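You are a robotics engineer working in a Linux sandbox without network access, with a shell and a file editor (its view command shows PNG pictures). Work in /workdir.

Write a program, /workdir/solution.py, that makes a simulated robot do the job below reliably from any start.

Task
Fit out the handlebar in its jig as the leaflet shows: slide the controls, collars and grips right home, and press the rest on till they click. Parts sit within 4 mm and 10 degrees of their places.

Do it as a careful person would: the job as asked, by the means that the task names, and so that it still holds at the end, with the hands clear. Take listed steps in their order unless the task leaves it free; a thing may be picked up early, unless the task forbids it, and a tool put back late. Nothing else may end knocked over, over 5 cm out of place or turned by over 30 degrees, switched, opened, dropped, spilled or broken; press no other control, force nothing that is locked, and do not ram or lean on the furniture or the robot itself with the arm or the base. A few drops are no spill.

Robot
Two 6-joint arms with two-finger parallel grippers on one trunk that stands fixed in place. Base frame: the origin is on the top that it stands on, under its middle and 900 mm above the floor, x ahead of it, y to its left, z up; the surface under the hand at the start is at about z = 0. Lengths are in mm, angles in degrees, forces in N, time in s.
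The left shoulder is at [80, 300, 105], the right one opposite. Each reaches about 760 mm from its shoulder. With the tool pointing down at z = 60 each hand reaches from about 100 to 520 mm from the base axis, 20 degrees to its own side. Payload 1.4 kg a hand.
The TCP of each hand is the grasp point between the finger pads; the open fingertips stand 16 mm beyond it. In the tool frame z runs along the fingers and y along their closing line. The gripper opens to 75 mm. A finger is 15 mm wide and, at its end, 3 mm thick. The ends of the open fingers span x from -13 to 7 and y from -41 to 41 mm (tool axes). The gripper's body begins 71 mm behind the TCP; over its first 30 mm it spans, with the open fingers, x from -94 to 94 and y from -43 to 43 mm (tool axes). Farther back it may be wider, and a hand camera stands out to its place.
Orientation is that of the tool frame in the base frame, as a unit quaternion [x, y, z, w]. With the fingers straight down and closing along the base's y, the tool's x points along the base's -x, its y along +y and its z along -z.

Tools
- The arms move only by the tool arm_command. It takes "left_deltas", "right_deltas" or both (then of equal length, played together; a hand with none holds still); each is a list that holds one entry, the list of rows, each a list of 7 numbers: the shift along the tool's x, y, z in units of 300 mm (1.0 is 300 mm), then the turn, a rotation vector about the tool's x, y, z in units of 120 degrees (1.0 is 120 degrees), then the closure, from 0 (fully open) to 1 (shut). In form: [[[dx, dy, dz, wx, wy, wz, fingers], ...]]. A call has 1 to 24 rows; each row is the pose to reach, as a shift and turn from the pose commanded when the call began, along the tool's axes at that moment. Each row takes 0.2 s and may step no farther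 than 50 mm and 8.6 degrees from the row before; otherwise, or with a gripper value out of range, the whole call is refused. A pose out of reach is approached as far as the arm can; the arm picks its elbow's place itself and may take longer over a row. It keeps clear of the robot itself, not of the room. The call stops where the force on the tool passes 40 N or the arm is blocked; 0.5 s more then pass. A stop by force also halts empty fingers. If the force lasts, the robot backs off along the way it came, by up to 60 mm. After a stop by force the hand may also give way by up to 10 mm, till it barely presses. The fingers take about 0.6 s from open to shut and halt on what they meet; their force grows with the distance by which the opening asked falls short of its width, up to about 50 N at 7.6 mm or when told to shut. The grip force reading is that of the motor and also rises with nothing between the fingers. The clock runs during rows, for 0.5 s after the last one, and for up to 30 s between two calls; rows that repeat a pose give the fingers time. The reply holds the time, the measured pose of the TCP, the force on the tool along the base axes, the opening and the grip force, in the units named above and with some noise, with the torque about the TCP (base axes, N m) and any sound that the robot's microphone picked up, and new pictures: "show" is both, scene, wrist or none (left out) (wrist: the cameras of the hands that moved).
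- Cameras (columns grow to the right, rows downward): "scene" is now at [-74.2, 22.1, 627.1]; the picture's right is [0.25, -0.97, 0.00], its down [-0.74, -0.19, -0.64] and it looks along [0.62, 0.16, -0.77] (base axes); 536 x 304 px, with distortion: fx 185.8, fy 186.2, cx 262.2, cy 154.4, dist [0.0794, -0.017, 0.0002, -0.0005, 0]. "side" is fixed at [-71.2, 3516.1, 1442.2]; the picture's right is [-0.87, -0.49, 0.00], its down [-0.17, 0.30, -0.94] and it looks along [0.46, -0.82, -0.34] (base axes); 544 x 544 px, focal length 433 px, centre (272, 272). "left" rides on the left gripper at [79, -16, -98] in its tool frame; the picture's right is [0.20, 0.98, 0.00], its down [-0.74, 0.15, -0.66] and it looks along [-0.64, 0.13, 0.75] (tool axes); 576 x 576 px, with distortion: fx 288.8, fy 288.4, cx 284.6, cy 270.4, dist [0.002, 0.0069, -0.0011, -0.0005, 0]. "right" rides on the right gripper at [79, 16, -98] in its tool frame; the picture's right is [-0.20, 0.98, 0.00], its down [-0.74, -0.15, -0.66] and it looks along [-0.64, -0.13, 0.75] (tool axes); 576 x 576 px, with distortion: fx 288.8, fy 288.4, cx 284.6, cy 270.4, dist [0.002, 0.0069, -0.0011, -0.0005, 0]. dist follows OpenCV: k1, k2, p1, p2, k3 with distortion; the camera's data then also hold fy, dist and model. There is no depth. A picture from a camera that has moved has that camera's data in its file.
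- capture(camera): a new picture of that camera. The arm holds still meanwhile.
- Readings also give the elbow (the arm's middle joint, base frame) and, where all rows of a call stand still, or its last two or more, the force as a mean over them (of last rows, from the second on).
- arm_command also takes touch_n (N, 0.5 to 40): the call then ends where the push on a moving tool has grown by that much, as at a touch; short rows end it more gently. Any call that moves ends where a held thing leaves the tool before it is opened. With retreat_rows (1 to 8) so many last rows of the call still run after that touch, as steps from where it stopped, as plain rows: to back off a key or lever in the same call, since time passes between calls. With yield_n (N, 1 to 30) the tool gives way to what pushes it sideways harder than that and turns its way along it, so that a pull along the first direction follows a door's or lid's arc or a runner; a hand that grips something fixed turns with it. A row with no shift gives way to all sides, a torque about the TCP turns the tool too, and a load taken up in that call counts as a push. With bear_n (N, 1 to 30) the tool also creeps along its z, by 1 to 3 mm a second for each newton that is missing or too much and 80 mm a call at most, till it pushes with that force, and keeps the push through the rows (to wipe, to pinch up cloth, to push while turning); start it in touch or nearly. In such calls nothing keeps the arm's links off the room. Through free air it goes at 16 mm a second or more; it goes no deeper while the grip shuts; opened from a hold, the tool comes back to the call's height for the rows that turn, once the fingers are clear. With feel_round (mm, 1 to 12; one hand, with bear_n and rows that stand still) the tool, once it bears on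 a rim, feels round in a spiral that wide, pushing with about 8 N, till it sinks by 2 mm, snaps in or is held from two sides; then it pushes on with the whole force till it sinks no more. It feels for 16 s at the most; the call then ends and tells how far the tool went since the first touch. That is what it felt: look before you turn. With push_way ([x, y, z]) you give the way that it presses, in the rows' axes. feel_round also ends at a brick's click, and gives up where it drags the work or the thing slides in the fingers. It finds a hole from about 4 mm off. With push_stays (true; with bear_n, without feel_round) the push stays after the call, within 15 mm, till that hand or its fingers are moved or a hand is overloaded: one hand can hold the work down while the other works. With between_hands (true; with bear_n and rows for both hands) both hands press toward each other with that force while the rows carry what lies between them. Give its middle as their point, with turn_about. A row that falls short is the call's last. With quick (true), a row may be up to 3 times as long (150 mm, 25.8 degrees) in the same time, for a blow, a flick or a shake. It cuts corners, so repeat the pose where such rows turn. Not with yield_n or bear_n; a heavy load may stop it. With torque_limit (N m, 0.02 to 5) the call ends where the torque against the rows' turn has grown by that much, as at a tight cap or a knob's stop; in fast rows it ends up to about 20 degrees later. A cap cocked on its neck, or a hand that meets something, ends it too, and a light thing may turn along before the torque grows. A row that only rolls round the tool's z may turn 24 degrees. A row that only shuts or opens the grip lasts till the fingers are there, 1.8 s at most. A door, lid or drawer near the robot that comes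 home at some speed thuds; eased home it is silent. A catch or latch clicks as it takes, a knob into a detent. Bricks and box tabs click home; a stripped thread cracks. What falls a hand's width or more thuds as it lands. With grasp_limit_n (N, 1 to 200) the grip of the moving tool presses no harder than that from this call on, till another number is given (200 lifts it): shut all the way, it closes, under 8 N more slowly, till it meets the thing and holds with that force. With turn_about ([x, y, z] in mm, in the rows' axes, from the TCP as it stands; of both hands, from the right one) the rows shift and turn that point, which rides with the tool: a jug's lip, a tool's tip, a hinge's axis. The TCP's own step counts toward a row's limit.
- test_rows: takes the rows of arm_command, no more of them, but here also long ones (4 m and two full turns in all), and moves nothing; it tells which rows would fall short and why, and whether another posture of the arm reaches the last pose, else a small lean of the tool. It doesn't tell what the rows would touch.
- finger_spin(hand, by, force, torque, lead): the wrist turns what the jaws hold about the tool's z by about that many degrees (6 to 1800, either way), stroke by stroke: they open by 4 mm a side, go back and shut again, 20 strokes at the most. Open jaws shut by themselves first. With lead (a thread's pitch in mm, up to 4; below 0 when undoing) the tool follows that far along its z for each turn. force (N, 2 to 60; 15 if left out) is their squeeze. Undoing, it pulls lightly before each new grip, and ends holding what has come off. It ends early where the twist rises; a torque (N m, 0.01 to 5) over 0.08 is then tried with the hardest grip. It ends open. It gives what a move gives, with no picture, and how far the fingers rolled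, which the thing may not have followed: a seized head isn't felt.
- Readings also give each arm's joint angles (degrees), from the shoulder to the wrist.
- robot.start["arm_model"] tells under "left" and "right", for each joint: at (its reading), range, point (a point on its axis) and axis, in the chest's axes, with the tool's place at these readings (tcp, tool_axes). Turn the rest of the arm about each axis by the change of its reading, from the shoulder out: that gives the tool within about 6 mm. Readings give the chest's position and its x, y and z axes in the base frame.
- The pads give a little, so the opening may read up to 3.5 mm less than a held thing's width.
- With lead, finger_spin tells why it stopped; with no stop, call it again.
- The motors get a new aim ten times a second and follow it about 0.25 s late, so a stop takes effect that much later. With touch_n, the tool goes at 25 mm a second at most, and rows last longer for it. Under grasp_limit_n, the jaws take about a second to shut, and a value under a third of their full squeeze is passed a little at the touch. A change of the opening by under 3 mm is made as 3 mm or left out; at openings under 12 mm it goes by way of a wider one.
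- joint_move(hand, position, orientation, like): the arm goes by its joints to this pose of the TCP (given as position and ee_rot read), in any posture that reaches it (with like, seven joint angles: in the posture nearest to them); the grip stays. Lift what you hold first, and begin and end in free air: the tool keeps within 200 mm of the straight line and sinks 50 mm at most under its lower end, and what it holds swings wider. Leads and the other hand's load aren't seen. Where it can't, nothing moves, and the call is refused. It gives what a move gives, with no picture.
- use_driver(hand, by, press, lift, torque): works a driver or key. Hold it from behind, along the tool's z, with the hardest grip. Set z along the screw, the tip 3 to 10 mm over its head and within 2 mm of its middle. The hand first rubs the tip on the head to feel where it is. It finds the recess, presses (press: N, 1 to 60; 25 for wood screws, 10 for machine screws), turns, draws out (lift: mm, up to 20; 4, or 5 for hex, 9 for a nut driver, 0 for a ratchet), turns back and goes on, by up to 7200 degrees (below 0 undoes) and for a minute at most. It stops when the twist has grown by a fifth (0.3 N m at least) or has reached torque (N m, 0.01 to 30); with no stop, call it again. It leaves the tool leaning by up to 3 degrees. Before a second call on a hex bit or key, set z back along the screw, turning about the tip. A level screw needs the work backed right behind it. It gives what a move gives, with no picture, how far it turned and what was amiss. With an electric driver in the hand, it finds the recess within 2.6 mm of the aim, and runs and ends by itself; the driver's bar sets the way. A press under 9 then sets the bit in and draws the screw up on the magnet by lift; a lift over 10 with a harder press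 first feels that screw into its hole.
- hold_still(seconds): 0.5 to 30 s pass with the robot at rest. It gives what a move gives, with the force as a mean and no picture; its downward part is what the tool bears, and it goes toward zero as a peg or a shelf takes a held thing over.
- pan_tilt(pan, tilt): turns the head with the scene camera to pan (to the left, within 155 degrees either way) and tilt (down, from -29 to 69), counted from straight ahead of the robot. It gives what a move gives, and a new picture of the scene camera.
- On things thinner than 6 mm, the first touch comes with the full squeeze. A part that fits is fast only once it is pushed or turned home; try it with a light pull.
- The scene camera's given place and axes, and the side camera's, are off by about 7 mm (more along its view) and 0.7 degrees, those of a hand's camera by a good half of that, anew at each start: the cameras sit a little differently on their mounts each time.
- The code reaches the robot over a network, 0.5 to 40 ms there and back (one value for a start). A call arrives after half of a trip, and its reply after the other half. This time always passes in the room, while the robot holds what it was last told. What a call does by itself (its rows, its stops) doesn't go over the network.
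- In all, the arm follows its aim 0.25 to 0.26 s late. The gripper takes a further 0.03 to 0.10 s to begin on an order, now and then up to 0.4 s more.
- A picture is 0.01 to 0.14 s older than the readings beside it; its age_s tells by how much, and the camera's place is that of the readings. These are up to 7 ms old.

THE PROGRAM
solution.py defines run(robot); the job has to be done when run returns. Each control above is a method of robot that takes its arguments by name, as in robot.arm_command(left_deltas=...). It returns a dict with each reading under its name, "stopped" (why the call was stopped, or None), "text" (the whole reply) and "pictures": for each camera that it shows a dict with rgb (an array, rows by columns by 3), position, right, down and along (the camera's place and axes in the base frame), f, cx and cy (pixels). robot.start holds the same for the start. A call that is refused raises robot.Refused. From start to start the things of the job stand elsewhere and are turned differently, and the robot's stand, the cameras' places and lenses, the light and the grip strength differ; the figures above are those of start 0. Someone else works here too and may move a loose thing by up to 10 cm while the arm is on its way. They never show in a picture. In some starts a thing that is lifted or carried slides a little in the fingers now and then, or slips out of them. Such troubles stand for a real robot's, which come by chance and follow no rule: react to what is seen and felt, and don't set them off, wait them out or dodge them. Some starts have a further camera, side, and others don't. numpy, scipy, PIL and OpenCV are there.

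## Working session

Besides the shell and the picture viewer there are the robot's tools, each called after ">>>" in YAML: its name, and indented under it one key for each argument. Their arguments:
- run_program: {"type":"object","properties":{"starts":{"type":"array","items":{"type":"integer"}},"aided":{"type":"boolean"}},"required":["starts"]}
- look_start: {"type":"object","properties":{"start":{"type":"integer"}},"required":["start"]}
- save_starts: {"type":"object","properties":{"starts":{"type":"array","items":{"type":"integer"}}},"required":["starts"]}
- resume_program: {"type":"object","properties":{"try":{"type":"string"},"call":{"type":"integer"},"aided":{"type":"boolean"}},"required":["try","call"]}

Start 0 reads:
time: 0.0
left_position: [305.4, 294.0, 124.9]
left_ee_rot: [-0.003, 1.0, -0.006, -0.004]
left_force: [-0.6, 0.4, 0.7]
left_moment: [0.0, 0.01, -0.01]
left_opening: 75.1
left_gripper_force: 0.1
left_joint angles: [0.7, 4.2, 0.0, 100.4, 76.0, 89.3, 1.0]
left_elbow: [98.9, 299.2, 367.9]
right_position: [396.8, -293.2, 126.8]
right_ee_rot: [0.005, 1.0, 0.008, -0.01]
right_force: [-0.5, -0.1, -0.5]
right_moment: [0.03, 0.04, 0.0]
right_opening: 75.1
right_gripper_force: 0.1
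right_joint angles: [0.5, 25.6, 0.0, 72.9, 82.6, 89.1, 1.1]
right_elbow: [194.1, -299.1, 342.9]
chest position: [-0.2, 0.0, 104.9]
chest axes: [[1.0, 0.0, 0.0], [0.0, 1.0, 0.0], [0.0, 0.0, 1.0]]
head pan, tilt: [14.4, 50.1]
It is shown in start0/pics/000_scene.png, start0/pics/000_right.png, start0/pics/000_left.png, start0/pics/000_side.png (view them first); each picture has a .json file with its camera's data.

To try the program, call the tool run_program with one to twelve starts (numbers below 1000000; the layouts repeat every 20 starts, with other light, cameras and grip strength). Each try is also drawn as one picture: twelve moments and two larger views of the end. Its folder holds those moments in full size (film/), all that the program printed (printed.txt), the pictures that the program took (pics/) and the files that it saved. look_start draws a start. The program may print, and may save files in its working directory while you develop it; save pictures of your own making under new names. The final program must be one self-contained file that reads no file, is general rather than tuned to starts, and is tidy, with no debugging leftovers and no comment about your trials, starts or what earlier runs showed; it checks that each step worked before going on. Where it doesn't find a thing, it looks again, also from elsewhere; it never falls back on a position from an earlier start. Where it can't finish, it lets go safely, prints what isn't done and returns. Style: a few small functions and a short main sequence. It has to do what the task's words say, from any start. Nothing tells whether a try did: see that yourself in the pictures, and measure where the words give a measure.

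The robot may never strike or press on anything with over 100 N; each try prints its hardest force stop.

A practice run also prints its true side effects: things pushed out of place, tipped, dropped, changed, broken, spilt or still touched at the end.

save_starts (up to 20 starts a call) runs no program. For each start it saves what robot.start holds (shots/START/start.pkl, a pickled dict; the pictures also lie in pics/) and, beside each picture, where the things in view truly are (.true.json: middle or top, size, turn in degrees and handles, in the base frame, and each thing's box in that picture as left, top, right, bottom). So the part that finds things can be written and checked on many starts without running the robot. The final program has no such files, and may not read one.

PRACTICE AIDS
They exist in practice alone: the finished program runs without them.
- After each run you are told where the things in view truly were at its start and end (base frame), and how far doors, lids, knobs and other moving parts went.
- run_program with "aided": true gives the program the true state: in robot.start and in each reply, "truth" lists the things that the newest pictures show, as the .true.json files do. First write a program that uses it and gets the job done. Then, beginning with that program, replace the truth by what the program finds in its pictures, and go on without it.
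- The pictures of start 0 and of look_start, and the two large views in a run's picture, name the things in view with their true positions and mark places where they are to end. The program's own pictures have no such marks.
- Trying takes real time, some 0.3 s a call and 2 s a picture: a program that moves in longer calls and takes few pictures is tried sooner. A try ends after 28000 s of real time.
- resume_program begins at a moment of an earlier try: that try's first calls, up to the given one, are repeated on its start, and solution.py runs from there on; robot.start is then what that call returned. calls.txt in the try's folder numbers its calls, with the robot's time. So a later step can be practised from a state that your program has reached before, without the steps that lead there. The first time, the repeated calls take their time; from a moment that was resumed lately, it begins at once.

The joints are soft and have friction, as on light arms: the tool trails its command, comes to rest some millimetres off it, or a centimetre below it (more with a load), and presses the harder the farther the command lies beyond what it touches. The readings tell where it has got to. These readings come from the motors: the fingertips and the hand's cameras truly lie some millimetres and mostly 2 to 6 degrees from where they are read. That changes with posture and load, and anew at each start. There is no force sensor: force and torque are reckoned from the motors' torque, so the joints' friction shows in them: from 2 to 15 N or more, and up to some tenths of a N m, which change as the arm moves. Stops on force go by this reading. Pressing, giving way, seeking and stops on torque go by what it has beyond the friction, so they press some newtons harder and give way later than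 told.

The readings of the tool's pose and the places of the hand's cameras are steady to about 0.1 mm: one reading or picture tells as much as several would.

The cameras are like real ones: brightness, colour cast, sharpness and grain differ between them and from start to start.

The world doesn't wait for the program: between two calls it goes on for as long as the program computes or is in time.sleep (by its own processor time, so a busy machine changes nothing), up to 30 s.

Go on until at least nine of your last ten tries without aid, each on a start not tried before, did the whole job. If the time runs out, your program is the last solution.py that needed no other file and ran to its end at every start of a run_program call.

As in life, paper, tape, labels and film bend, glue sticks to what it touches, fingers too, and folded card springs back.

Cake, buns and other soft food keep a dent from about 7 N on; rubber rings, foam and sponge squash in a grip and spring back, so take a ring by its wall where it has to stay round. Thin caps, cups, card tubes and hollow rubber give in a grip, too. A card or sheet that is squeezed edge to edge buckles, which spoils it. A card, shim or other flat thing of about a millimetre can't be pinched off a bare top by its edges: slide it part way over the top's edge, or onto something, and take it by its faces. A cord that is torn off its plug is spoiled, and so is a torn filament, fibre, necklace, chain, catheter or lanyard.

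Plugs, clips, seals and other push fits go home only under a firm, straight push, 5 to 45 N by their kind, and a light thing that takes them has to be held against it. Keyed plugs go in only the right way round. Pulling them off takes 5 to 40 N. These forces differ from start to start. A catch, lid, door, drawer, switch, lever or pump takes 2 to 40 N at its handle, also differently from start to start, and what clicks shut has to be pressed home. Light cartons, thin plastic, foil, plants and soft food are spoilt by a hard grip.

```bash
cd /workdir; ls -laR . | head -50; nproc; free -g; python3 -c "import cv2, scipy, numpy; print(cv2.__version__, scipy.__version__, numpy.__version__)"; pip list 2>/dev/null
```

```text
.:
total 16
drwxr-xr-x  4 agent agent 4096 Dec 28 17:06 .
drwxr-xr-x 22 root  root  4096 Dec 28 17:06 ..
drwxr-xr-x  2 agent agent 4096 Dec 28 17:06 pics
drwxr-xr-x  3 agent agent 4096 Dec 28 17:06 start0

./pics:
total 8
drwxr-xr-x 2 agent agent 4096 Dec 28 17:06 .
drwxr-xr-x 4 agent agent 4096 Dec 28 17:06 ..

./start0:
total 12
drwxr-xr-x 3 agent agent 4096 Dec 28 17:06 .
drwxr-xr-x 4 agent agent 4096 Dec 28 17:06 ..
drwxr-xr-x 2 agent agent 4096 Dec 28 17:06 pics

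./start0/pics:
total 1600
drwxr-xr-x 2 agent agent   4096 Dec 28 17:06 .
drwxr-xr-x 3 agent agent   4096 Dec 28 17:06 ..
-rw-r--r-- 1 agent agent    273 Jan  1  1970 000_left.json
-rw-r--r-- 1 agent agent 463607 Jan  1  1970 000_left.png
-rw-r--r-- 1 agent agent    274 Jan  1  1970 000_right.json
-rw-r--r-- 1 agent agent 427023 Jan  1  1970 000_right.png
-rw-r--r-- 1 agent agent    272 Jan  1  1970 000_scene.json
-rw-r--r-- 1 agent agent 290915 Jan  1  1970 000_scene.png
-rw-r--r-- 1 agent agent    196 Jan  1  1970 000_side.json
-rw-r--r-- 1 agent agent 421134 Jan  1  1970 000_side.png
2
               total        used        free      shared  buff/cache   available
Mem:               3           0           3           0           0           3
Swap:              0           0           0
4.12.0 1.16.1 2.3.5
```

View /workdir/start0/pics/000_scene.png

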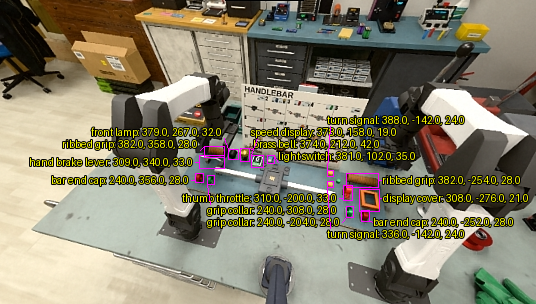

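View /workdir/start0/pics/000_right.png

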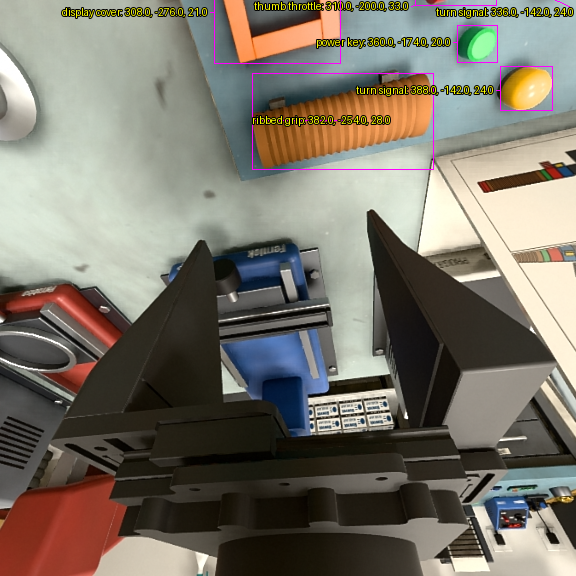

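View /workdir/start0/pics/000_left.png

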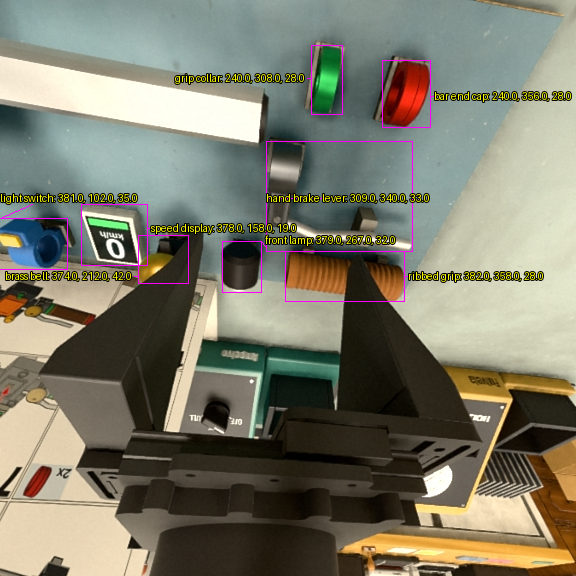

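View /workdir/start0/pics/000_side.png

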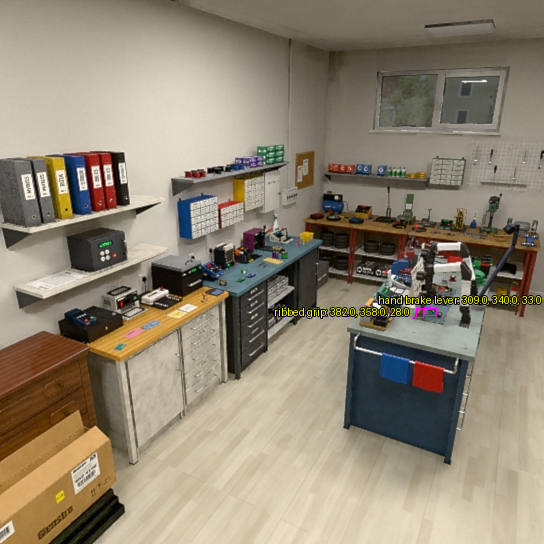

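>>> save_starts:
  starts: [0,1,2,3,4,5,6,7,8,9,10,11,12,13,14,15,16,17,18,19]

```text
shots/0: start.pkl, pics/000_scene.true.json, pics/000_right.true.json, pics/000_left.true.json, pics/000_side.true.json
shots/1: start.pkl, pics/000_scene.true.json, pics/000_right.true.json, pics/000_left.true.json, pics/000_side.true.json
shots/2: start.pkl, pics/000_scene.true.json, pics/000_right.true.json, pics/000_left.true.json, pics/000_side.true.json
shots/3: start.pkl, pics/000_scene.true.json, pics/000_right.true.json, pics/000_left.true.json, pics/000_side.true.json
shots/4: start.pkl, pics/000_scene.true.json, pics/000_right.true.json, pics/000_left.true.json, pics/000_side.true.json
shots/5: start.pkl, pics/000_scene.true.json, pics/000_right.true.json, pics/000_left.true.json, pics/000_side.true.json
shots/6: start.pkl, pics/000_scene.true.json, pics/000_right.true.json, pics/000_left.true.json, pics/000_side.true.json
shots/7: start.pkl, pics/000_scene.true.json, pics/000_right.true.json, pics/000_left.true.json, pics/000_side.true.json
shots/8: start.pkl, pics/000_scene.true.json, pics/000_right.true.json, pics/000_left.true.json, pics/000_side.true.json
shots/9: start.pkl, pics/000_scene.true.json, pics/000_right.true.json, pics/000_left.true.json, pics/000_side.true.json
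shots/10: start.pkl, pics/000_scene.true.json, pics/000_right.true.json, pics/000_left.true.json, pics/000_side.true.json
shots/11: start.pkl, pics/000_scene.true.json, pics/000_right.true.json, pics/000_left.true.json, pics/000_side.true.json
shots/12: start.pkl, pics/000_scene.true.json, pics/000_right.true.json, pics/000_left.true.json, pics/000_side.true.json
shots/13: start.pkl, pics/000_scene.true.json, pics/000_right.true.json, pics/000_left.true.json, pics/000_side.true.json
shots/14: start.pkl, pics/000_scene.true.json, pics/000_right.true.json, pics/000_left.true.json, pics/000_side.true.json
shots/15: start.pkl, pics/000_scene.true.json, pics/000_right.true.json, pics/000_left.true.json, pics/000_side.true.json
shots/16: start.pkl, pics/000_scene.true.json, pics/000_right.true.json, pics/000_left.true.json, pics/000_side.true.json
shots/17: start.pkl, pics/000_scene.true.json, pics/000_right.true.json, pics/000_left.true.json, pics/000_side.true.json
shots/18: start.pkl, pics/000_scene.true.json, pics/000_right.true.json, pics/000_left.true.json, pics/000_side.true.json
shots/19: start.pkl, pics/000_scene.true.json, pics/000_right.true.json, pics/000_left.true.json, pics/000_side.true.json
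```

```bash
cd /workdir; cat start0/pics/*.json; ls -R shots | head -40
```

```text
{"position": [228.0, 278.4, 223.3], "right": [-0.2101, 0.9777, -0.0092], "down": [0.743, 0.1659, 0.6483], "along": [0.6354, 0.1293, -0.7613], "f": 288.8, "cx": 284.6, "cy": 270.4, "fy": 288.4, "dist": [0.002, 0.0069, -0.0011, -0.0005, 0], "model": "radial", "age_s": 0.114}{"position": [321.2, -278.0, 226.5], "right": [0.2116, 0.9773, 0.0116], "down": [0.7493, -0.1699, 0.6401], "along": [0.6275, -0.1267, -0.7683], "f": 288.8, "cx": 284.6, "cy": 270.4, "fy": 288.4, "dist": [0.002, 0.0069, -0.0011, -0.0005, 0], "model": "radial", "age_s": 0.11}{"position": [-74.2, 22.1, 627.1], "right": [0.2494, -0.9684, 0.0], "down": [-0.7424, -0.1912, -0.6421], "along": [0.6218, 0.1602, -0.7666], "f": 185.8, "cx": 262.2, "cy": 154.4, "fy": 186.2, "dist": [0.0794, -0.017, 0.0002, -0.0005, 0], "model": "radial", "age_s": 0.109}{"position": [-71.2, 3516.1, 1442.2], "right": [-0.8741, -0.4857, 0.0], "down": [-0.167, 0.3006, -0.939], "along": [0.4561, -0.8208, -0.3439], "f": 433.1, "cx": 272.0, "cy": 272.0, "age_s": 0.101}shots:
0
1
10
11
12
13
14
15
16
17
18
19
2
3
4
5
6
7
8
9

shots/0:
pics
start.pkl

shots/0/pics:
000_left.json
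000_left.png
000_left.true.json
000_right.json
000_right.png
000_right.true.json
000_scene.json
000_scene.png
000_scene.true.json
000_side.json
000_side.png
000_side.true.json
```

```bash
cd /workdir; cat shots/0/pics/000_scene.true.json; echo; python3 -c "
import pickle
s=pickle.load(open('shots/0/start.pkl','rb'))
for k,v in s.items():
    if k=='pictures':
        for c,p in v.items(): print(c,{a:(b if a!='rgb' else b.shape) for a,b in p.items()})
    else: print(k,repr(v))
"
```

```text
{"time_s": 0.0, "things": [{"name": "brass bell", "centre": [374.0, 212.0, 42.0], "size": [38.0, 46.0, 61.0], "yaw": -90.0, "tilt": 0, "foot_top_z": [12.0, 73.0], "box": [240, 148, 249, 161]}, {"name": "hand brake lever", "centre": [309.0, 340.0, 33.0], "size": [113.0, 69.0, 42.0], "yaw": -90.0, "tilt": 0, "foot_top_z": [12.0, 54.0], "box": [199, 155, 224, 168]}, {"name": "light switch", "centre": [381.0, 102.0, 35.0], "size": [18.0, 41.0, 45.0], "yaw": -90.0, "tilt": 0, "foot_top_z": [12.0, 57.0], "box": [267, 155, 274, 163]}, {"name": "thumb throttle", "centre": [310.0, -200.0, 33.0], "size": [18.0, 52.0, 42.0], "yaw": -90.0, "tilt": 0, "foot_top_z": [12.0, 54.0], "box": [343, 185, 352, 200]}, {"name": "grip collar", "centre": [240.0, 308.0, 28.0], "size": [32.0, 32.0, 10.0], "yaw": 162.0, "tilt": 90, "foot_top_z": [12.0, 44.0], "box": [207, 175, 214, 184]}, {"name": "ribbed grip", "centre": [382.0, 358.0, 28.0], "size": [33.0, 33.0, 100.0], "yaw": 180.0, "tilt": 90, "foot_top_z": [12.0, 45.0], "box": [204, 146, 224, 157]}, {"name": "grip collar", "centre": [240.0, -204.0, 28.0], "size": [32.0, 32.0, 10.0], "yaw": -5.0, "tilt": 90, "foot_top_z": [12.0, 44.0], "box": [346, 206, 353, 217]}, {"name": "ribbed grip", "centre": [382.0, -254.0, 28.0], "size": [33.0, 33.0, 100.0], "yaw":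 -180.0, "tilt": 90, "foot_top_z": [12.0, 45.0], "box": [346, 173, 378, 187]}, {"name": "bar end cap", "centre": [240.0, 356.0, 28.0], "size": [32.0, 32.0, 14.0], "yaw": 174.0, "tilt": 90, "foot_top_z": [12.0, 44.0], "box": [195, 173, 203, 182]}, {"name": "bar end cap", "centre": [240.0, -252.0, 28.0], "size": [32.0, 32.0, 14.0], "yaw": 174.0, "tilt": 90, "foot_top_z": [12.0, 44.0], "box": [361, 210, 369, 221]}, {"name": "speed display", "centre": [378.0, 158.0, 19.0], "size": [40.0, 50.0, 14.0], "yaw": -90.0, "tilt": 0, "foot_top_z": [12.0, 26.0], "box": [251, 155, 263, 167]}, {"name": "display cover", "centre": [308.0, -276.0, 21.0], "size": [54.0, 64.0, 17.0], "yaw": -90.0, "tilt": 0, "foot_top_z": [12.0, 29.0], "box": [359, 189, 379, 211]}, {"name": "power key", "centre": [360.0, -174.0, 20.0], "size": [14.0, 14.0, 15.0], "yaw": -90.0, "tilt": 0, "foot_top_z": [12.0, 27.0]}, {"name": "front lamp", "centre": [379.0, 267.0, 32.0], "size": [32.0, 33.0, 39.0], "yaw": -90.0, "tilt": 0, "foot_top_z": [12.0, 51.0], "box": [228, 149, 238, 159]}, {"name": "turn signal", "centre": [336.0, -142.0, 24.0], "size": [20.0, 20.0, 23.0], "yaw": -90.0, "tilt": 0, "foot_top_z": [12.0, 35.0], "box": [327, 181, 333, 187]}, {"name": "turn signal", "centre": [388.0, -142.0, 24.0], "size": [20.0, 20.0, 23.0], "yaw": -90.0, "tilt": 0, "foot_top_z": [12.0, 35.0], "box": [327, 170, 333, 176]}]}
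stopped None
text 'time: 0.0\nleft_position: [305.4, 294.0, 124.9]\nleft_ee_rot: [-0.003, 1.0, -0.006, -0.004]\nleft_force: [-0.6, 0.4, 0.7]\nleft_moment: [0.0, 0.01, -0.01]\nleft_opening: 75.1\nleft_gripper_force: 0.1\nleft_joint angles: [0.7, 4.2, 0.0, 100.4, 76.0, 89.3, 1.0]\nleft_elbow: [98.9, 299.2, 367.9]\nright_position: [396.8, -293.2, 126.8]\nright_ee_rot: [0.005, 1.0, 0.008, -0.01]\nright_force: [-0.5, -0.1, -0.5]\nright_moment: [0.03, 0.04, 0.0]\nright_opening: 75.1\nright_gripper_force: 0.1\nright_joint angles: [0.5, 25.6, 0.0, 72.9, 82.6, 89.1, 1.1]\nright_elbow: [194.1, -299.1, 342.9]\nchest position: [-0.2, 0.0, 104.9]\nchest axes: [[1.0, 0.0, 0.0], [0.0, 1.0, 0.0], [0.0, 0.0, 1.0]]\nhead pan, tilt: [14.4, 50.1]'
time 0.0
left_position [305.4, 294.0, 124.9]
left_ee_rot [-0.003, 1.0, -0.006, -0.004]
left_force [-0.6, 0.4, 0.7]
left_moment [0.0, 0.01, -0.01]
left_opening 75.1
left_gripper_force 0.1
left_joint angles [0.7, 4.2, 0.0, 100.4, 76.0, 89.3, 1.0]
left_elbow [98.9, 299.2, 367.9]
right_position [396.8, -293.2, 126.8]
right_ee_rot [0.005, 1.0, 0.008, -0.01]
right_force [-0.5, -0.1, -0.5]
right_moment [0.03, 0.04, 0.0]
right_opening 75.1
right_gripper_force 0.1
right_joint angles [0.5, 25.6, 0.0, 72.9, 82.6, 89.1, 1.1]
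right_elbow [194.1, -299.1, 342.9]
chest position [-0.2, 0.0, 104.9]
chest axes [[1.0, 0.0, 0.0], [0.0, 1.0, 0.0], [0.0, 0.0, 1.0]]
head pan, tilt [14.4, 50.1]
scene {'position': array([-74.2,  22.1, 627.1]), 'right': array([ 0.2494, -0.9684,  0.    ]), 'down': array([-0.7424, -0.1912, -0.6421]), 'along': array([ 0.6218,  0.1602, -0.7666]), 'f': 185.8, 'cx': 262.2, 'cy': 154.4, 'fy': 186.2, 'dist': array([ 0.0794, -0.017 ,  0.0002, -0.0005,  0.    ]), 'model': 'radial', 'age_s': 0.109, 'rgb': (304, 536, 3)}
right {'position': array([ 321.2, -278. ,  226.5]), 'right': array([0.2116, 0.9773, 0.0116]), 'down': array([ 0.7493, -0.1699,  0.6401]), 'along': array([ 0.6275, -0.1267, -0.7683]), 'f': 288.8, 'cx': 284.6, 'cy': 270.4, 'fy': 288.4, 'dist': array([ 0.002 ,  0.0069, -0.0011, -0.0005,  0.    ]), 'model': 'radial', 'age_s': 0.11, 'rgb': (576, 576, 3)}
left {'position': array([228. , 278.4, 223.3]), 'right': array([-0.2101,  0.9777, -0.0092]), 'down': array([0.743 , 0.1659, 0.6483]), 'along': array([ 0.6354,  0.1293, -0.7613]), 'f': 288.8, 'cx': 284.6, 'cy': 270.4, 'fy': 288.4, 'dist': array([ 0.002 ,  0.0069, -0.0011, -0.0005,  0.    ]), 'model': 'radial', 'age_s': 0.114, 'rgb': (576, 576, 3)}
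side {'position': array([ -71.2, 3516.1, 1442.2]), 'right': array([-0.8741, -0.4857,  0.    ]), 'down': array([-0.167 ,  0.3006, -0.939 ]), 'along': array([ 0.4561, -0.8208, -0.3439]), 'f': 433.1, 'cx': 272.0, 'cy': 272.0, 'age_s': 0.101, 'rgb': (544, 544, 3)}
arm_model {'left': {'at': [0.72, 4.2, 0.01, 100.38, 75.95, 89.32, 1.04], 'range': [[-148.0, 173.0], [-88.0, 118.0], [0.0, 0.0], [2.0, 175.0], [-88.0, 88.0], [2.0, 178.0], [-118.0, 118.0]], 'point': [[60.0, 300.0, -40.9], [80.0, 299.7, 0.0], [80.0, 299.7, 0.0], [99.3, 299.5, 263.3], [351.5, 296.3, 259.7], [390.3, 295.9, 185.4], [350.5, 295.9, 150.4]], 'axis': [[0.0, 0.0, -1.0], [0.0125, 0.9999, 0.0], [0.0, 0.0, 0.0], [0.0125, 0.9999, 0.0], [0.0125, 0.9999, 0.0], [0.9999, -0.0125, -0.0092], [0.0093, 0.0117, 0.9999]], 'slides': [False, False, False, False, False, False, False], 'tcp': [305.3, 294.2, 19.9], 'tool_axes': [[-0.9999, -0.0056, 0.0094], [-0.0058, 0.9999, -0.0117], [-0.0093, -0.0117, -0.9999]]}, 'right': {'at': [0.54, 25.64, 0.0, 72.86, 82.58, 89.08, 1.11], 'range': [[-148.0, 173.0], [-88.0, 118.0], [0.0, 0.0], [2.0, 175.0], [-88.0, 88.0], [2.0, 178.0], [-118.0, 118.0]], 'point': [[60.0, -300.0, -40.9], [80.0, -299.8, 0.0], [80.0, -299.8, 0.0], [194.2, -298.7, 238.0], [445.4, -296.3, 261.2], [483.5, -296.0, 186.5], [443.3, -295.8, 151.9]], 'axis': [[0.0, 0.0, 1.0], [-0.0095, 1.0, 0.0], [0.0, 0.0, 0.0], [-0.0095, 1.0, 0.0], [-0.0095, 1.0, 0.0], [-0.9998, -0.0095, 0.0189], [-0.019, 0.0158, -0.9997]], 'slides': [False, False, False, False, False, False, False], 'tcp': [396.8, -293.3, 21.8], 'tool_axes': [[-0.9998, 0.0099, 0.0192], [0.0102, 0.9998, 0.0156], [-0.019, 0.0158, -0.9997]]}}
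```

>>> look_start:
  start: 1

```text
time: 0.0
left_position: [305.3, 292.4, 120.0]
left_ee_rot: [-0.003, 1.0, -0.009, -0.004]
left_force: [0.1, 0.0, -0.4]
left_moment: [-0.03, 0.0, -0.02]
left_opening: 74.9
left_gripper_force: 0.1
left_joint angles: [0.8, 4.2, 0.0, 101.5, 74.8, 88.9, 1.2]
left_elbow: [98.9, 299.0, 368.1]
right_position: [398.5, -294.7, 121.6]
right_ee_rot: [-0.009, 1.0, 0.008, -0.009]
right_force: [-0.2, 1.0, -0.3]
right_moment: [0.0, 0.02, -0.01]
right_opening: 74.9
right_gripper_force: 0.0
right_joint angles: [0.5, 25.9, 0.0, 73.6, 81.5, 89.1, -0.5]
right_elbow: [194.9, -299.0, 343.0]
chest position: [0.2, -0.2, 104.9]
chest axes: [[1.0, 0.0, 0.0], [0.0, 1.0, 0.0], [0.0, 0.0, 1.0]]
head pan, tilt: [17.9, 52.4]
pictures: runs/002_start1/pics/000_scene.png, runs/002_start1/pics/000_right.png, runs/002_start1/pics/000_left.png, runs/002_start1/pics/000_side.png
```

```bash
cd /workdir; mkdir -p dev; cat > dev/montage.py <<'E'
import pickle, numpy as np, cv2, sys
def load(i): return pickle.load(open(f'/workdir/shots/{i}/start.pkl','rb'))
if __name__=='__main__':
    for cam in ['scene','left','right']:
        ims=[]
        for i in range(20):
            s=load(i); im=s['pictures'][cam]['rgb'][...,::-1].copy()
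            cv2.putText(im,str(i),(5,20),0,0.7,(0,0,255),2)
            ims.append(im)
        print(cam,set(im.shape for im in ims))
        for i,im in enumerate(ims): cv2.imwrite(f'/workdir/dev/s{i}_{cam}.png',im)
E
python3 dev/montage.py
python3 - <<'E'
import json,glob
for i in range(20):
    th={}
    for f in glob.glob(f'/workdir/shots/{i}/pics/*.true.json'):
        for t in json.load(open(f))['things']:
            th[(t['name'],tuple(t['centre']))]=t
    print(i, len(th))
    if i<6:
      for k in sorted(th): t=th[k]; print('   ',t['name'],t['centre'],t['size'],t['yaw'],t['tilt'],t['foot_top_z'])
E
```

```text
scene {(304, 536, 3)}
left {(576, 576, 3)}
right {(576, 576, 3)}
0 16
    bar end cap [240.0, -252.0, 28.0] [32.0, 32.0, 14.0] 174.0 90 [12.0, 44.0]
    bar end cap [240.0, 356.0, 28.0] [32.0, 32.0, 14.0] 174.0 90 [12.0, 44.0]
    brass bell [374.0, 212.0, 42.0] [38.0, 46.0, 61.0] -90.0 0 [12.0, 73.0]
    display cover [308.0, -276.0, 21.0] [54.0, 64.0, 17.0] -90.0 0 [12.0, 29.0]
    front lamp [379.0, 267.0, 32.0] [32.0, 33.0, 39.0] -90.0 0 [12.0, 51.0]
    grip collar [240.0, -204.0, 28.0] [32.0, 32.0, 10.0] -5.0 90 [12.0, 44.0]
    grip collar [240.0, 308.0, 28.0] [32.0, 32.0, 10.0] 162.0 90 [12.0, 44.0]
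    hand brake lever [309.0, 340.0, 33.0] [113.0, 69.0, 42.0] -90.0 0 [12.0, 54.0]
    light switch [381.0, 102.0, 35.0] [18.0, 41.0, 45.0] -90.0 0 [12.0, 57.0]
    power key [360.0, -174.0, 20.0] [14.0, 14.0, 15.0] -90.0 0 [12.0, 27.0]
    ribbed grip [382.0, -254.0, 28.0] [33.0, 33.0, 100.0] -180.0 90 [12.0, 45.0]
    ribbed grip [382.0, 358.0, 28.0] [33.0, 33.0, 100.0] 180.0 90 [12.0, 45.0]
    speed display [378.0, 158.0, 19.0] [40.0, 50.0, 14.0] -90.0 0 [12.0, 26.0]
    thumb throttle [310.0, -200.0, 33.0] [18.0, 52.0, 42.0] -90.0 0 [12.0, 54.0]
    turn signal [336.0, -142.0, 24.0] [20.0, 20.0, 23.0] -90.0 0 [12.0, 35.0]
    turn signal [388.0, -142.0, 24.0] [20.0, 20.0, 23.0] -90.0 0 [12.0, 35.0]
1 16
    bar end cap [240.0, -252.0, 28.0] [32.0, 32.0, 14.0] 174.0 90 [12.0, 44.0]
    bar end cap [240.0, 356.0, 28.0] [32.0, 32.0, 14.0] 174.0 90 [12.0, 44.0]
    brass bell [374.0, 212.0, 42.0] [38.0, 46.0, 61.0] -90.0 0 [12.0, 73.0]
    display cover [308.0, -276.0, 21.0] [54.0, 64.0, 17.0] -90.0 0 [12.0, 29.0]
    front lamp [379.0, 267.0, 32.0] [32.0, 33.0, 39.0] -90.0 0 [12.0, 51.0]
    grip collar [240.0, -204.0, 28.0] [32.0, 32.0, 10.0] -5.0 90 [12.0, 44.0]
    grip collar [240.0, 308.0, 28.0] [32.0, 32.0, 10.0] 162.0 90 [12.0, 44.0]
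    hand brake lever [309.0, 340.0, 33.0] [113.0, 69.0, 42.0] -90.0 0 [12.0, 54.0]
    light switch [381.0, 102.0, 35.0] [18.0, 41.0, 45.0] -90.0 0 [12.0, 57.0]
    power key [360.0, -174.0, 20.0] [14.0, 14.0, 15.0] -90.0 0 [12.0, 27.0]
    ribbed grip [382.0, -254.0, 28.0] [33.0, 33.0, 100.0] -180.0 90 [12.0, 45.0]
    ribbed grip [382.0, 358.0, 28.0] [33.0, 33.0, 100.0] 180.0 90 [12.0, 45.0]
    speed display [378.0, 158.0, 19.0] [40.0, 50.0, 14.0] -90.0 0 [12.0, 26.0]
    thumb throttle [310.0, -200.0, 33.0] [18.0, 52.0, 42.0] -90.0 0 [12.0, 54.0]
    turn signal [336.0, -142.0, 24.0] [20.0, 20.0, 23.0] -90.0 0 [12.0, 35.0]
    turn signal [388.0, -142.0, 24.0] [20.0, 20.0, 23.0] -90.0 0 [12.0, 35.0]
2 16
    bar end cap [240.0, -252.0, 28.0] [32.0, 32.0, 14.0] 174.0 90 [12.0, 44.0]
    bar end cap [240.0, 356.0, 28.0] [32.0, 32.0, 14.0] 174.0 90 [12.0, 44.0]
    brass bell [374.0, 212.0, 42.0] [38.0, 46.0, 61.0] -90.0 0 [12.0, 73.0]
    display cover [308.0, -276.0, 21.0] [54.0, 64.0, 17.0] -90.0 0 [12.0, 29.0]
    front lamp [379.0, 267.0, 32.0] [32.0, 33.0, 39.0] -90.0 0 [12.0, 51.0]
    grip collar [240.0, -204.0, 28.0] [32.0, 32.0, 10.0] -5.0 90 [12.0, 44.0]
    grip collar [240.0, 308.0, 28.0] [32.0, 32.0, 10.0] 162.0 90 [12.0, 44.0]
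    hand brake lever [309.0, 340.0, 33.0] [113.0, 69.0, 42.0] -90.0 0 [12.0, 54.0]
    light switch [381.0, 102.0, 35.0] [18.0, 41.0, 45.0] -90.0 0 [12.0, 57.0]
    power key [360.0, -174.0, 20.0] [14.0, 14.0, 15.0] -90.0 0 [12.0, 27.0]
    ribbed grip [382.0, -254.0, 28.0] [33.0, 33.0, 100.0] -180.0 90 [12.0, 45.0]
    ribbed grip [382.0, 358.0, 28.0] [33.0, 33.0, 100.0] 180.0 90 [12.0, 45.0]
    speed display [378.0, 158.0, 19.0] [40.0, 50.0, 14.0] -90.0 0 [12.0, 26.0]
    thumb throttle [310.0, -200.0, 33.0] [18.0, 52.0, 42.0] -90.0 0 [12.0, 54.0]
    turn signal [336.0, -142.0, 24.0] [20.0, 20.0, 23.0] -90.0 0 [12.0, 35.0]
    turn signal [388.0, -142.0, 24.0] [20.0, 20.0, 23.0] -90.0 0 [12.0, 35.0]
3 16
    bar end cap [240.0, 356.0, 28.0] [32.0, 32.0, 14.0] 174.0 90 [12.0, 44.0]
    brass bell [374.0, 212.0, 42.0] [38.0, 46.0, 61.0] -90.0 0 [12.0, 73.0]Traceback (most recent call last):
  File "<stdin>", line 9, in <module>
KeyError: 'size'
```

View /workdir/runs/002_start1/pics/000_scene.png

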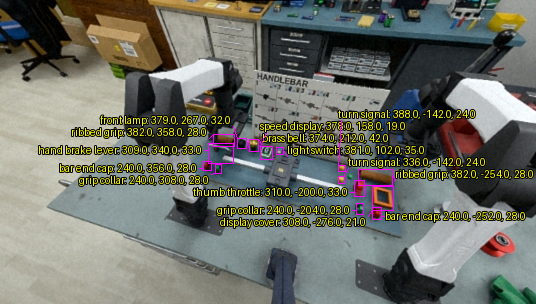

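```bash
cd /workdir; python3 - <<'E'
import json,glob,collections
allth=collections.defaultdict(list)
for i in range(20):
    th={}
    for f in glob.glob(f'/workdir/shots/{i}/pics/*.true.json'):
        for t in json.load(open(f))['things']:
            th[(t['name'],tuple(t.get('centre',())),tuple(t.get('size',())),t.get('yaw'))]=t
    for k in th: allth[k].append(i)
for k in sorted(allth,key=str): print(k,allth[k])
for i in range(20):
    for f in glob.glob(f'/workdir/shots/{i}/pics/*.true.json'):
        for t in json.load(open(f))['things']:
            if 'size' not in t: print(i,f,t)
E
python3 - <<'E'
import cv2,numpy as np
ims=[cv2.imread(f'/workdir/dev/s{i}_scene.png') for i in range(20)]
for k in range(2):
    sub=ims[k*10:k*10+10]+[np.zeros_like(ims[0])]*2
    cv2.imwrite(f'/workdir/dev/m{k}.png',np.vstack([np.hstack(sub[r*3:r*3+3]) for r in range(4)]))
E
```

```text
('bar end cap', (240.0, -252.0, 28.0), (32.0, 32.0, 14.0), 174.0) [0, 1, 2, 4, 5, 10, 12, 13, 15, 17, 18, 19]
('bar end cap', (240.0, 356.0, 28.0), (32.0, 32.0, 14.0), 174.0) [0, 1, 2, 3, 4, 5, 6, 7, 8, 9, 10, 11, 12, 13, 14, 15, 16, 17, 18, 19]
('brass bell', (374.0, 212.0, 42.0), (38.0, 46.0, 61.0), -90.0) [0, 1, 2, 3, 4, 5, 6, 7, 8, 9, 10, 11, 12, 13, 14, 15, 16, 17, 18, 19]
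('crimp press sliding table', (540.0, -360.0, 38.0), (), None) [3, 6, 7, 8, 9, 11, 14, 16]
('display cover', (308.0, -276.0, 21.0), (54.0, 64.0, 17.0), -90.0) [0, 1, 2, 3, 4, 5, 6, 7, 8, 9, 10, 11, 12, 13, 14, 15, 16, 17, 18, 19]
('front lamp', (379.0, 267.0, 32.0), (32.0, 33.0, 39.0), -90.0) [0, 1, 2, 3, 4, 5, 6, 7, 8, 9, 10, 11, 12, 13, 14, 15, 16, 17, 18, 19]
('grip collar', (240.0, -204.0, 28.0), (32.0, 32.0, 10.0), -5.0) [0, 1, 2, 4, 5, 10, 12, 13, 15, 17, 18, 19]
('grip collar', (240.0, 308.0, 28.0), (32.0, 32.0, 10.0), 162.0) [0, 1, 2, 3, 4, 5, 6, 7, 8, 9, 10, 11, 12, 13, 14, 15, 16, 17, 18, 19]
('hand brake lever', (309.0, 340.0, 33.0), (113.0, 69.0, 42.0), -90.0) [0, 1, 2, 3, 4, 5, 6, 7, 8, 9, 10, 11, 12, 13, 14, 15, 16, 17, 18, 19]
('light switch', (381.0, 102.0, 35.0), (18.0, 41.0, 45.0), -90.0) [0, 1, 2, 3, 4, 5, 6, 7, 8, 9, 10, 11, 12, 13, 14, 15, 16, 17, 18, 19]
('power key', (360.0, -174.0, 20.0), (14.0, 14.0, 15.0), -90.0) [0, 1, 2, 3, 4, 5, 6, 7, 8, 9, 10, 11, 12, 13, 14, 15, 16, 17, 18, 19]
('ribbed grip', (382.0, -254.0, 28.0), (33.0, 33.0, 100.0), -180.0) [0, 1, 2, 3, 4, 5, 6, 7, 8, 9, 10, 11, 12, 13, 14, 15, 16, 17, 18, 19]
('ribbed grip', (382.0, 358.0, 28.0), (33.0, 33.0, 100.0), 180.0) [0, 1, 2, 3, 4, 5, 6, 7, 8, 9, 10, 11, 12, 13, 14, 15, 16, 17, 18, 19]
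('speed display', (378.0, 158.0, 19.0), (40.0, 50.0, 14.0), -90.0) [0, 1, 2, 3, 4, 5, 6, 7, 8, 9, 10, 11, 12, 13, 14, 15, 16, 17, 18, 19]
('thumb throttle', (310.0, -200.0, 33.0), (18.0, 52.0, 42.0), -90.0) [0, 1, 2, 3, 4, 5, 6, 7, 8, 9, 10, 11, 12, 13, 14, 15, 16, 17, 18, 19]
('turn signal', (336.0, -142.0, 24.0), (20.0, 20.0, 23.0), -90.0) [0, 1, 2, 3, 4, 5, 6, 7, 8, 9, 10, 11, 12, 13, 14, 15, 16, 17, 18, 19]
('turn signal', (388.0, -142.0, 24.0), (20.0, 20.0, 23.0), -90.0) [0, 1, 2, 3, 4, 5, 6, 7, 8, 9, 10, 11, 12, 13, 14, 15, 16, 17, 18, 19]
('wheel hub bearing', (320.0, -470.0, 41.0), (), None) [8, 9, 11]
('wheel hub', (320.0, -470.0, 19.0), (68.0, 68.0, 38.0), 0.0) [3, 6, 7, 14, 16]
3 /workdir/shots/3/pics/000_side.true.json {'name': 'crimp press sliding table', 'centre': [540.0, -360.0, 38.0], 'handles': [[475.0, -360.0, 46.0]], 'moves': 'slides', 'axis': [-1.0, 0.0, 0.0], 'now': 120.0, 'shut_open': [0.0, 120.0]}
3 /workdir/shots/3/pics/000_scene.true.json {'name': 'crimp press sliding table', 'centre': [540.0, -360.0, 38.0], 'handles': [[475.0, -360.0, 46.0]], 'moves': 'slides', 'axis': [-1.0, 0.0, 0.0], 'now': 120.0, 'shut_open': [0.0, 120.0], 'box': [151, 124, 168, 132]}
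3 /workdir/shots/3/pics/000_right.true.json {'name': 'crimp press sliding table', 'centre': [540.0, -360.0, 38.0], 'handles': [[475.0, -360.0, 46.0]], 'moves': 'slides', 'axis': [-1.0, 0.0, 0.0], 'now': 120.0, 'shut_open': [0.0, 120.0], 'box': [201, 270, 326, 364]}
3 /workdir/shots/3/pics/000_left.true.json {'name': 'crimp press sliding table', 'centre': [540.0, -360.0, 38.0], 'handles': [[475.0, -360.0, 46.0]], 'moves': 'slides', 'axis': [-1.0, 0.0, 0.0], 'now': 120.0, 'shut_open': [0.0, 120.0]}
6 /workdir/shots/6/pics/000_side.true.json {'name': 'crimp press sliding table', 'centre': [540.0, -360.0, 38.0], 'handles': [[475.0, -360.0, 46.0]], 'moves': 'slides', 'axis': [-1.0, 0.0, 0.0], 'now': 120.0, 'shut_open': [0.0, 120.0]}
6 /workdir/shots/6/pics/000_scene.true.json {'name': 'crimp press sliding table', 'centre': [540.0, -360.0, 38.0], 'handles': [[475.0, -360.0, 46.0]], 'moves': 'slides', 'axis': [-1.0, 0.0, 0.0], 'now': 120.0, 'shut_open': [0.0, 120.0], 'box': [148, 146, 167, 154]}
6 /workdir/shots/6/pics/000_right.true.json {'name': 'crimp press sliding table', 'centre': [540.0, -360.0, 38.0], 'handles': [[475.0, -360.0, 46.0]], 'moves': 'slides', 'axis': [-1.0, 0.0, 0.0], 'now': 120.0, 'shut_open': [0.0, 120.0], 'box': [218, 271, 335, 358]}
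6 /workdir/shots/6/pics/000_left.true.json {'name': 'crimp press sliding table', 'centre': [540.0, -360.0, 38.0], 'handles': [[475.0, -360.0, 46.0]], 'moves': 'slides', 'axis': [-1.0, 0.0, 0.0], 'now': 120.0, 'shut_open': [0.0, 120.0]}
7 /workdir/shots/7/pics/000_side.true.json {'name': 'crimp press sliding table', 'centre': [540.0, -360.0, 38.0], 'handles': [[475.0, -360.0, 46.0]], 'moves': 'slides', 'axis': [-1.0, 0.0, 0.0], 'now': 120.0, 'shut_open': [0.0, 120.0], 'box': [148, 237, 165, 243]}
7 /workdir/shots/7/pics/000_scene.true.json {'name': 'crimp press sliding table', 'centre': [540.0, -360.0, 38.0], 'handles': [[475.0, -360.0, 46.0]], 'moves': 'slides', 'axis': [-1.0, 0.0, 0.0], 'now': 120.0, 'shut_open': [0.0, 120.0], 'box': [341, 157, 348, 163]}
7 /workdir/shots/7/pics/000_right.true.json {'name': 'crimp press sliding table', 'centre': [540.0, -360.0, 38.0], 'handles': [[475.0, -360.0, 46.0]], 'moves': 'slides', 'axis': [-1.0, 0.0, 0.0], 'now': 120.0, 'shut_open': [0.0, 120.0], 'box': [213, 271, 325, 359]}
7 /workdir/shots/7/pics/000_left.true.json {'name': 'crimp press sliding table', 'centre': [540.0, -360.0, 38.0], 'handles': [[475.0, -360.0, 46.0]], 'moves': 'slides', 'axis': [-1.0, 0.0, 0.0], 'now': 120.0, 'shut_open': [0.0, 120.0]}
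8 /workdir/shots/8/pics/000_side.true.json {'name': 'crimp press sliding table', 'centre': [540.0, -360.0, 38.0], 'handles': [[475.0, -360.0, 46.0]], 'moves': 'slides', 'axis': [-1.0, 0.0, 0.0], 'now': 120.0, 'shut_open': [0.0, 120.0], 'box': [363, 274, 371, 280]}
8 /workdir/shots/8/pics/000_side.true.json {'name': 'wheel hub bearing', 'centre': [320.0, -470.0, 41.0], 'moves': 'slides', 'axis': [0.0, 0.0, -1.0], 'now': 0.0, 'shut_open': [0.0, 7.0]}
8 /workdir/shots/8/pics/000_scene.true.json {'name': 'crimp press sliding table', 'centre': [540.0, -360.0, 38.0], 'handles': [[475.0, -360.0, 46.0]], 'moves': 'slides', 'axis': [-1.0, 0.0, 0.0], 'now': 120.0, 'shut_open': [0.0, 120.0], 'box': [148, 117, 164, 123]}
8 /workdir/shots/8/pics/000_scene.true.json {'name': 'wheel hub bearing', 'centre': [320.0, -470.0, 41.0], 'moves': 'slides', 'axis': [0.0, 0.0, -1.0], 'now': 0.0, 'shut_open': [0.0, 7.0]}
8 /workdir/shots/8/pics/000_right.true.json {'name': 'crimp press sliding table', 'centre': [540.0, -360.0, 38.0], 'handles': [[475.0, -360.0, 46.0]], 'moves': 'slides', 'axis': [-1.0, 0.0, 0.0], 'now': 120.0, 'shut_open': [0.0, 120.0], 'box': [216, 276, 339, 365]}
8 /workdir/shots/8/pics/000_right.true.json {'name': 'wheel hub bearing', 'centre': [320.0, -470.0, 41.0], 'moves': 'slides', 'axis': [0.0, 0.0, -1.0], 'now': 0.0, 'shut_open': [0.0, 7.0], 'box': [-28, 99, -6, 144]}
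8 /workdir/shots/8/pics/000_left.true.json {'name': 'crimp press sliding table', 'centre': [540.0, -360.0, 38.0], 'handles': [[475.0, -360.0, 46.0]], 'moves': 'slides', 'axis': [-1.0, 0.0, 0.0], 'now': 120.0, 'shut_open': [0.0, 120.0]}
8 /workdir/shots/8/pics/000_left.true.json {'name': 'wheel hub bearing', 'centre': [320.0, -470.0, 41.0], 'moves': 'slides', 'axis': [0.0, 0.0, -1.0], 'now': 0.0, 'shut_open': [0.0, 7.0]}
9 /workdir/shots/9/pics/000_side.true.json {'name': 'crimp press sliding table', 'centre': [540.0, -360.0, 38.0], 'handles': [[475.0, -360.0, 46.0]], 'moves': 'slides', 'axis': [-1.0, 0.0, 0.0], 'now': 120.0, 'shut_open': [0.0, 120.0], 'box': [149, 238, 166, 245]}
9 /workdir/shots/9/pics/000_side.true.json {'name': 'wheel hub bearing', 'centre': [320.0, -470.0, 41.0], 'moves': 'slides', 'axis': [0.0, 0.0, -1.0], 'now': 0.0, 'shut_open': [0.0, 7.0]}
9 /workdir/shots/9/pics/000_scene.true.json {'name': 'crimp press sliding table', 'centre': [540.0, -360.0, 38.0], 'handles': [[475.0, -360.0, 46.0]], 'moves': 'slides', 'axis': [-1.0, 0.0, 0.0], 'now': 120.0, 'shut_open': [0.0, 120.0], 'box': [155, 148, 173, 158]}
9 /workdir/shots/9/pics/000_scene.true.json {'name': 'wheel hub bearing', 'centre': [320.0, -470.0, 41.0], 'moves': 'slides', 'axis': [0.0, 0.0, -1.0], 'now': 0.0, 'shut_open': [0.0, 7.0]}
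9 /workdir/shots/9/pics/000_right.true.json {'name': 'crimp press sliding table', 'centre': [540.0, -360.0, 38.0], 'handles': [[475.0, -360.0, 46.0]], 'moves': 'slides', 'axis': [-1.0, 0.0, 0.0], 'now': 120.0, 'shut_open': [0.0, 120.0], 'box': [220, 274, 348, 365]}
9 /workdir/shots/9/pics/000_right.true.json {'name': 'wheel hub bearing', 'centre': [320.0, -470.0, 41.0], 'moves': 'slides', 'axis': [0.0, 0.0, -1.0], 'now': 0.0, 'shut_open': [0.0, 7.0], 'box': [-28, 100, 3, 151]}
9 /workdir/shots/9/pics/000_left.true.json {'name': 'crimp press sliding table', 'centre': [540.0, -360.0, 38.0], 'handles': [[475.0, -360.0, 46.0]], 'moves': 'slides', 'axis': [-1.0, 0.0, 0.0], 'now': 120.0, 'shut_open': [0.0, 120.0]}
9 /workdir/shots/9/pics/000_left.true.json {'name': 'wheel hub bearing', 'centre': [320.0, -470.0, 41.0], 'moves': 'slides', 'axis': [0.0, 0.0, -1.0], 'now': 0.0, 'shut_open': [0.0, 7.0]}
11 /workdir/shots/11/pics/000_side.true.json {'name': 'crimp press sliding table', 'centre': [540.0, -360.0, 38.0], 'handles': [[475.0, -360.0, 46.0]], 'moves': 'slides', 'axis': [-1.0, 0.0, 0.0], 'now': 120.0, 'shut_open': [0.0, 120.0]}
11 /workdir/shots/11/pics/000_side.true.json {'name': 'wheel hub bearing', 'centre': [320.0, -470.0, 41.0], 'moves': 'slides', 'axis': [0.0, 0.0, -1.0], 'now': 0.0, 'shut_open': [0.0, 7.0]}
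11 /workdir/shots/11/pics/000_scene.true.json {'name': 'crimp press sliding table', 'centre': [540.0, -360.0, 38.0], 'handles': [[475.0, -360.0, 46.0]], 'moves': 'slides', 'axis': [-1.0, 0.0, 0.0], 'now': 120.0, 'shut_open': [0.0, 120.0], 'box': [377, 156, 385, 162]}
11 /workdir/shots/11/pics/000_scene.true.json {'name': 'wheel hub bearing', 'centre': [320.0, -470.0, 41.0], 'moves': 'slides', 'axis': [0.0, 0.0, -1.0], 'now': 0.0, 'shut_open': [0.0, 7.0]}
11 /workdir/shots/11/pics/000_right.true.json {'name': 'crimp press sliding table', 'centre': [540.0, -360.0, 38.0], 'handles': [[475.0, -360.0, 46.0]], 'moves': 'slides', 'axis': [-1.0, 0.0, 0.0], 'now': 120.0, 'shut_open': [0.0, 120.0], 'box': [213, 277, 342, 368]}
11 /workdir/shots/11/pics/000_right.true.json {'name': 'wheel hub bearing', 'centre': [320.0, -470.0, 41.0], 'moves': 'slides', 'axis': [0.0, 0.0, -1.0], 'now': 0.0, 'shut_open': [0.0, 7.0], 'box': [-27, 130, -19, 157]}
11 /workdir/shots/11/pics/000_left.true.json {'name': 'crimp press sliding table', 'centre': [540.0, -360.0, 38.0], 'handles': [[475.0, -360.0, 46.0]], 'moves': 'slides', 'axis': [-1.0, 0.0, 0.0], 'now': 120.0, 'shut_open': [0.0, 120.0]}
11 /workdir/shots/11/pics/000_left.true.json {'name': 'wheel hub bearing', 'centre': [320.0, -470.0, 41.0], 'moves': 'slides', 'axis': [0.0, 0.0, -1.0], 'now': 0.0, 'shut_open': [0.0, 7.0]}
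14 /workdir/shots/14/pics/000_side.true.json {'name': 'crimp press sliding table', 'centre': [540.0, -360.0, 38.0], 'handles': [[475.0, -360.0, 46.0]], 'moves': 'slides', 'axis': [-1.0, 0.0, 0.0], 'now': 120.0, 'shut_open': [0.0, 120.0], 'box': [408, 278, 416, 285]}
14 /workdir/shots/14/pics/000_scene.true.json {'name': 'crimp press sliding table', 'centre': [540.0, -360.0, 38.0], 'handles': [[475.0, -360.0, 46.0]], 'moves': 'slides', 'axis': [-1.0, 0.0, 0.0], 'now': 120.0, 'shut_open': [0.0, 120.0], 'box': [369, 158, 376, 164]}
14 /workdir/shots/14/pics/000_right.true.json {'name': 'crimp press sliding table', 'centre': [540.0, -360.0, 38.0], 'handles': [[475.0, -360.0, 46.0]], 'moves': 'slides', 'axis': [-1.0, 0.0, 0.0], 'now': 120.0, 'shut_open': [0.0, 120.0], 'box': [221, 271, 336, 358]}
14 /workdir/shots/14/pics/000_left.true.json {'name': 'crimp press sliding table', 'centre': [540.0, -360.0, 38.0], 'handles': [[475.0, -360.0, 46.0]], 'moves': 'slides', 'axis': [-1.0, 0.0, 0.0], 'now': 120.0, 'shut_open': [0.0, 120.0]}
16 /workdir/shots/16/pics/000_side.true.json {'name': 'crimp press sliding table', 'centre': [540.0, -360.0, 38.0], 'handles': [[475.0, -360.0, 46.0]], 'moves': 'slides', 'axis': [-1.0, 0.0, 0.0], 'now': 120.0, 'shut_open': [0.0, 120.0], 'box': [149, 270, 168, 277]}
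16 /workdir/shots/16/pics/000_scene.true.json {'name': 'crimp press sliding table', 'centre': [540.0, -360.0, 38.0], 'handles': [[475.0, -360.0, 46.0]], 'moves': 'slides', 'axis': [-1.0, 0.0, 0.0], 'now': 120.0, 'shut_open': [0.0, 120.0]}
16 /workdir/shots/16/pics/000_right.true.json {'name': 'crimp press sliding table', 'centre': [540.0, -360.0, 38.0], 'handles': [[475.0, -360.0, 46.0]], 'moves': 'slides', 'axis': [-1.0, 0.0, 0.0], 'now': 120.0, 'shut_open': [0.0, 120.0], 'box': [213, 270, 330, 357]}
16 /workdir/shots/16/pics/000_left.true.json {'name': 'crimp press sliding table', 'centre': [540.0, -360.0, 38.0], 'handles': [[475.0, -360.0, 46.0]], 'moves': 'slides', 'axis': [-1.0, 0.0, 0.0], 'now': 120.0, 'shut_open': [0.0, 120.0]}
```

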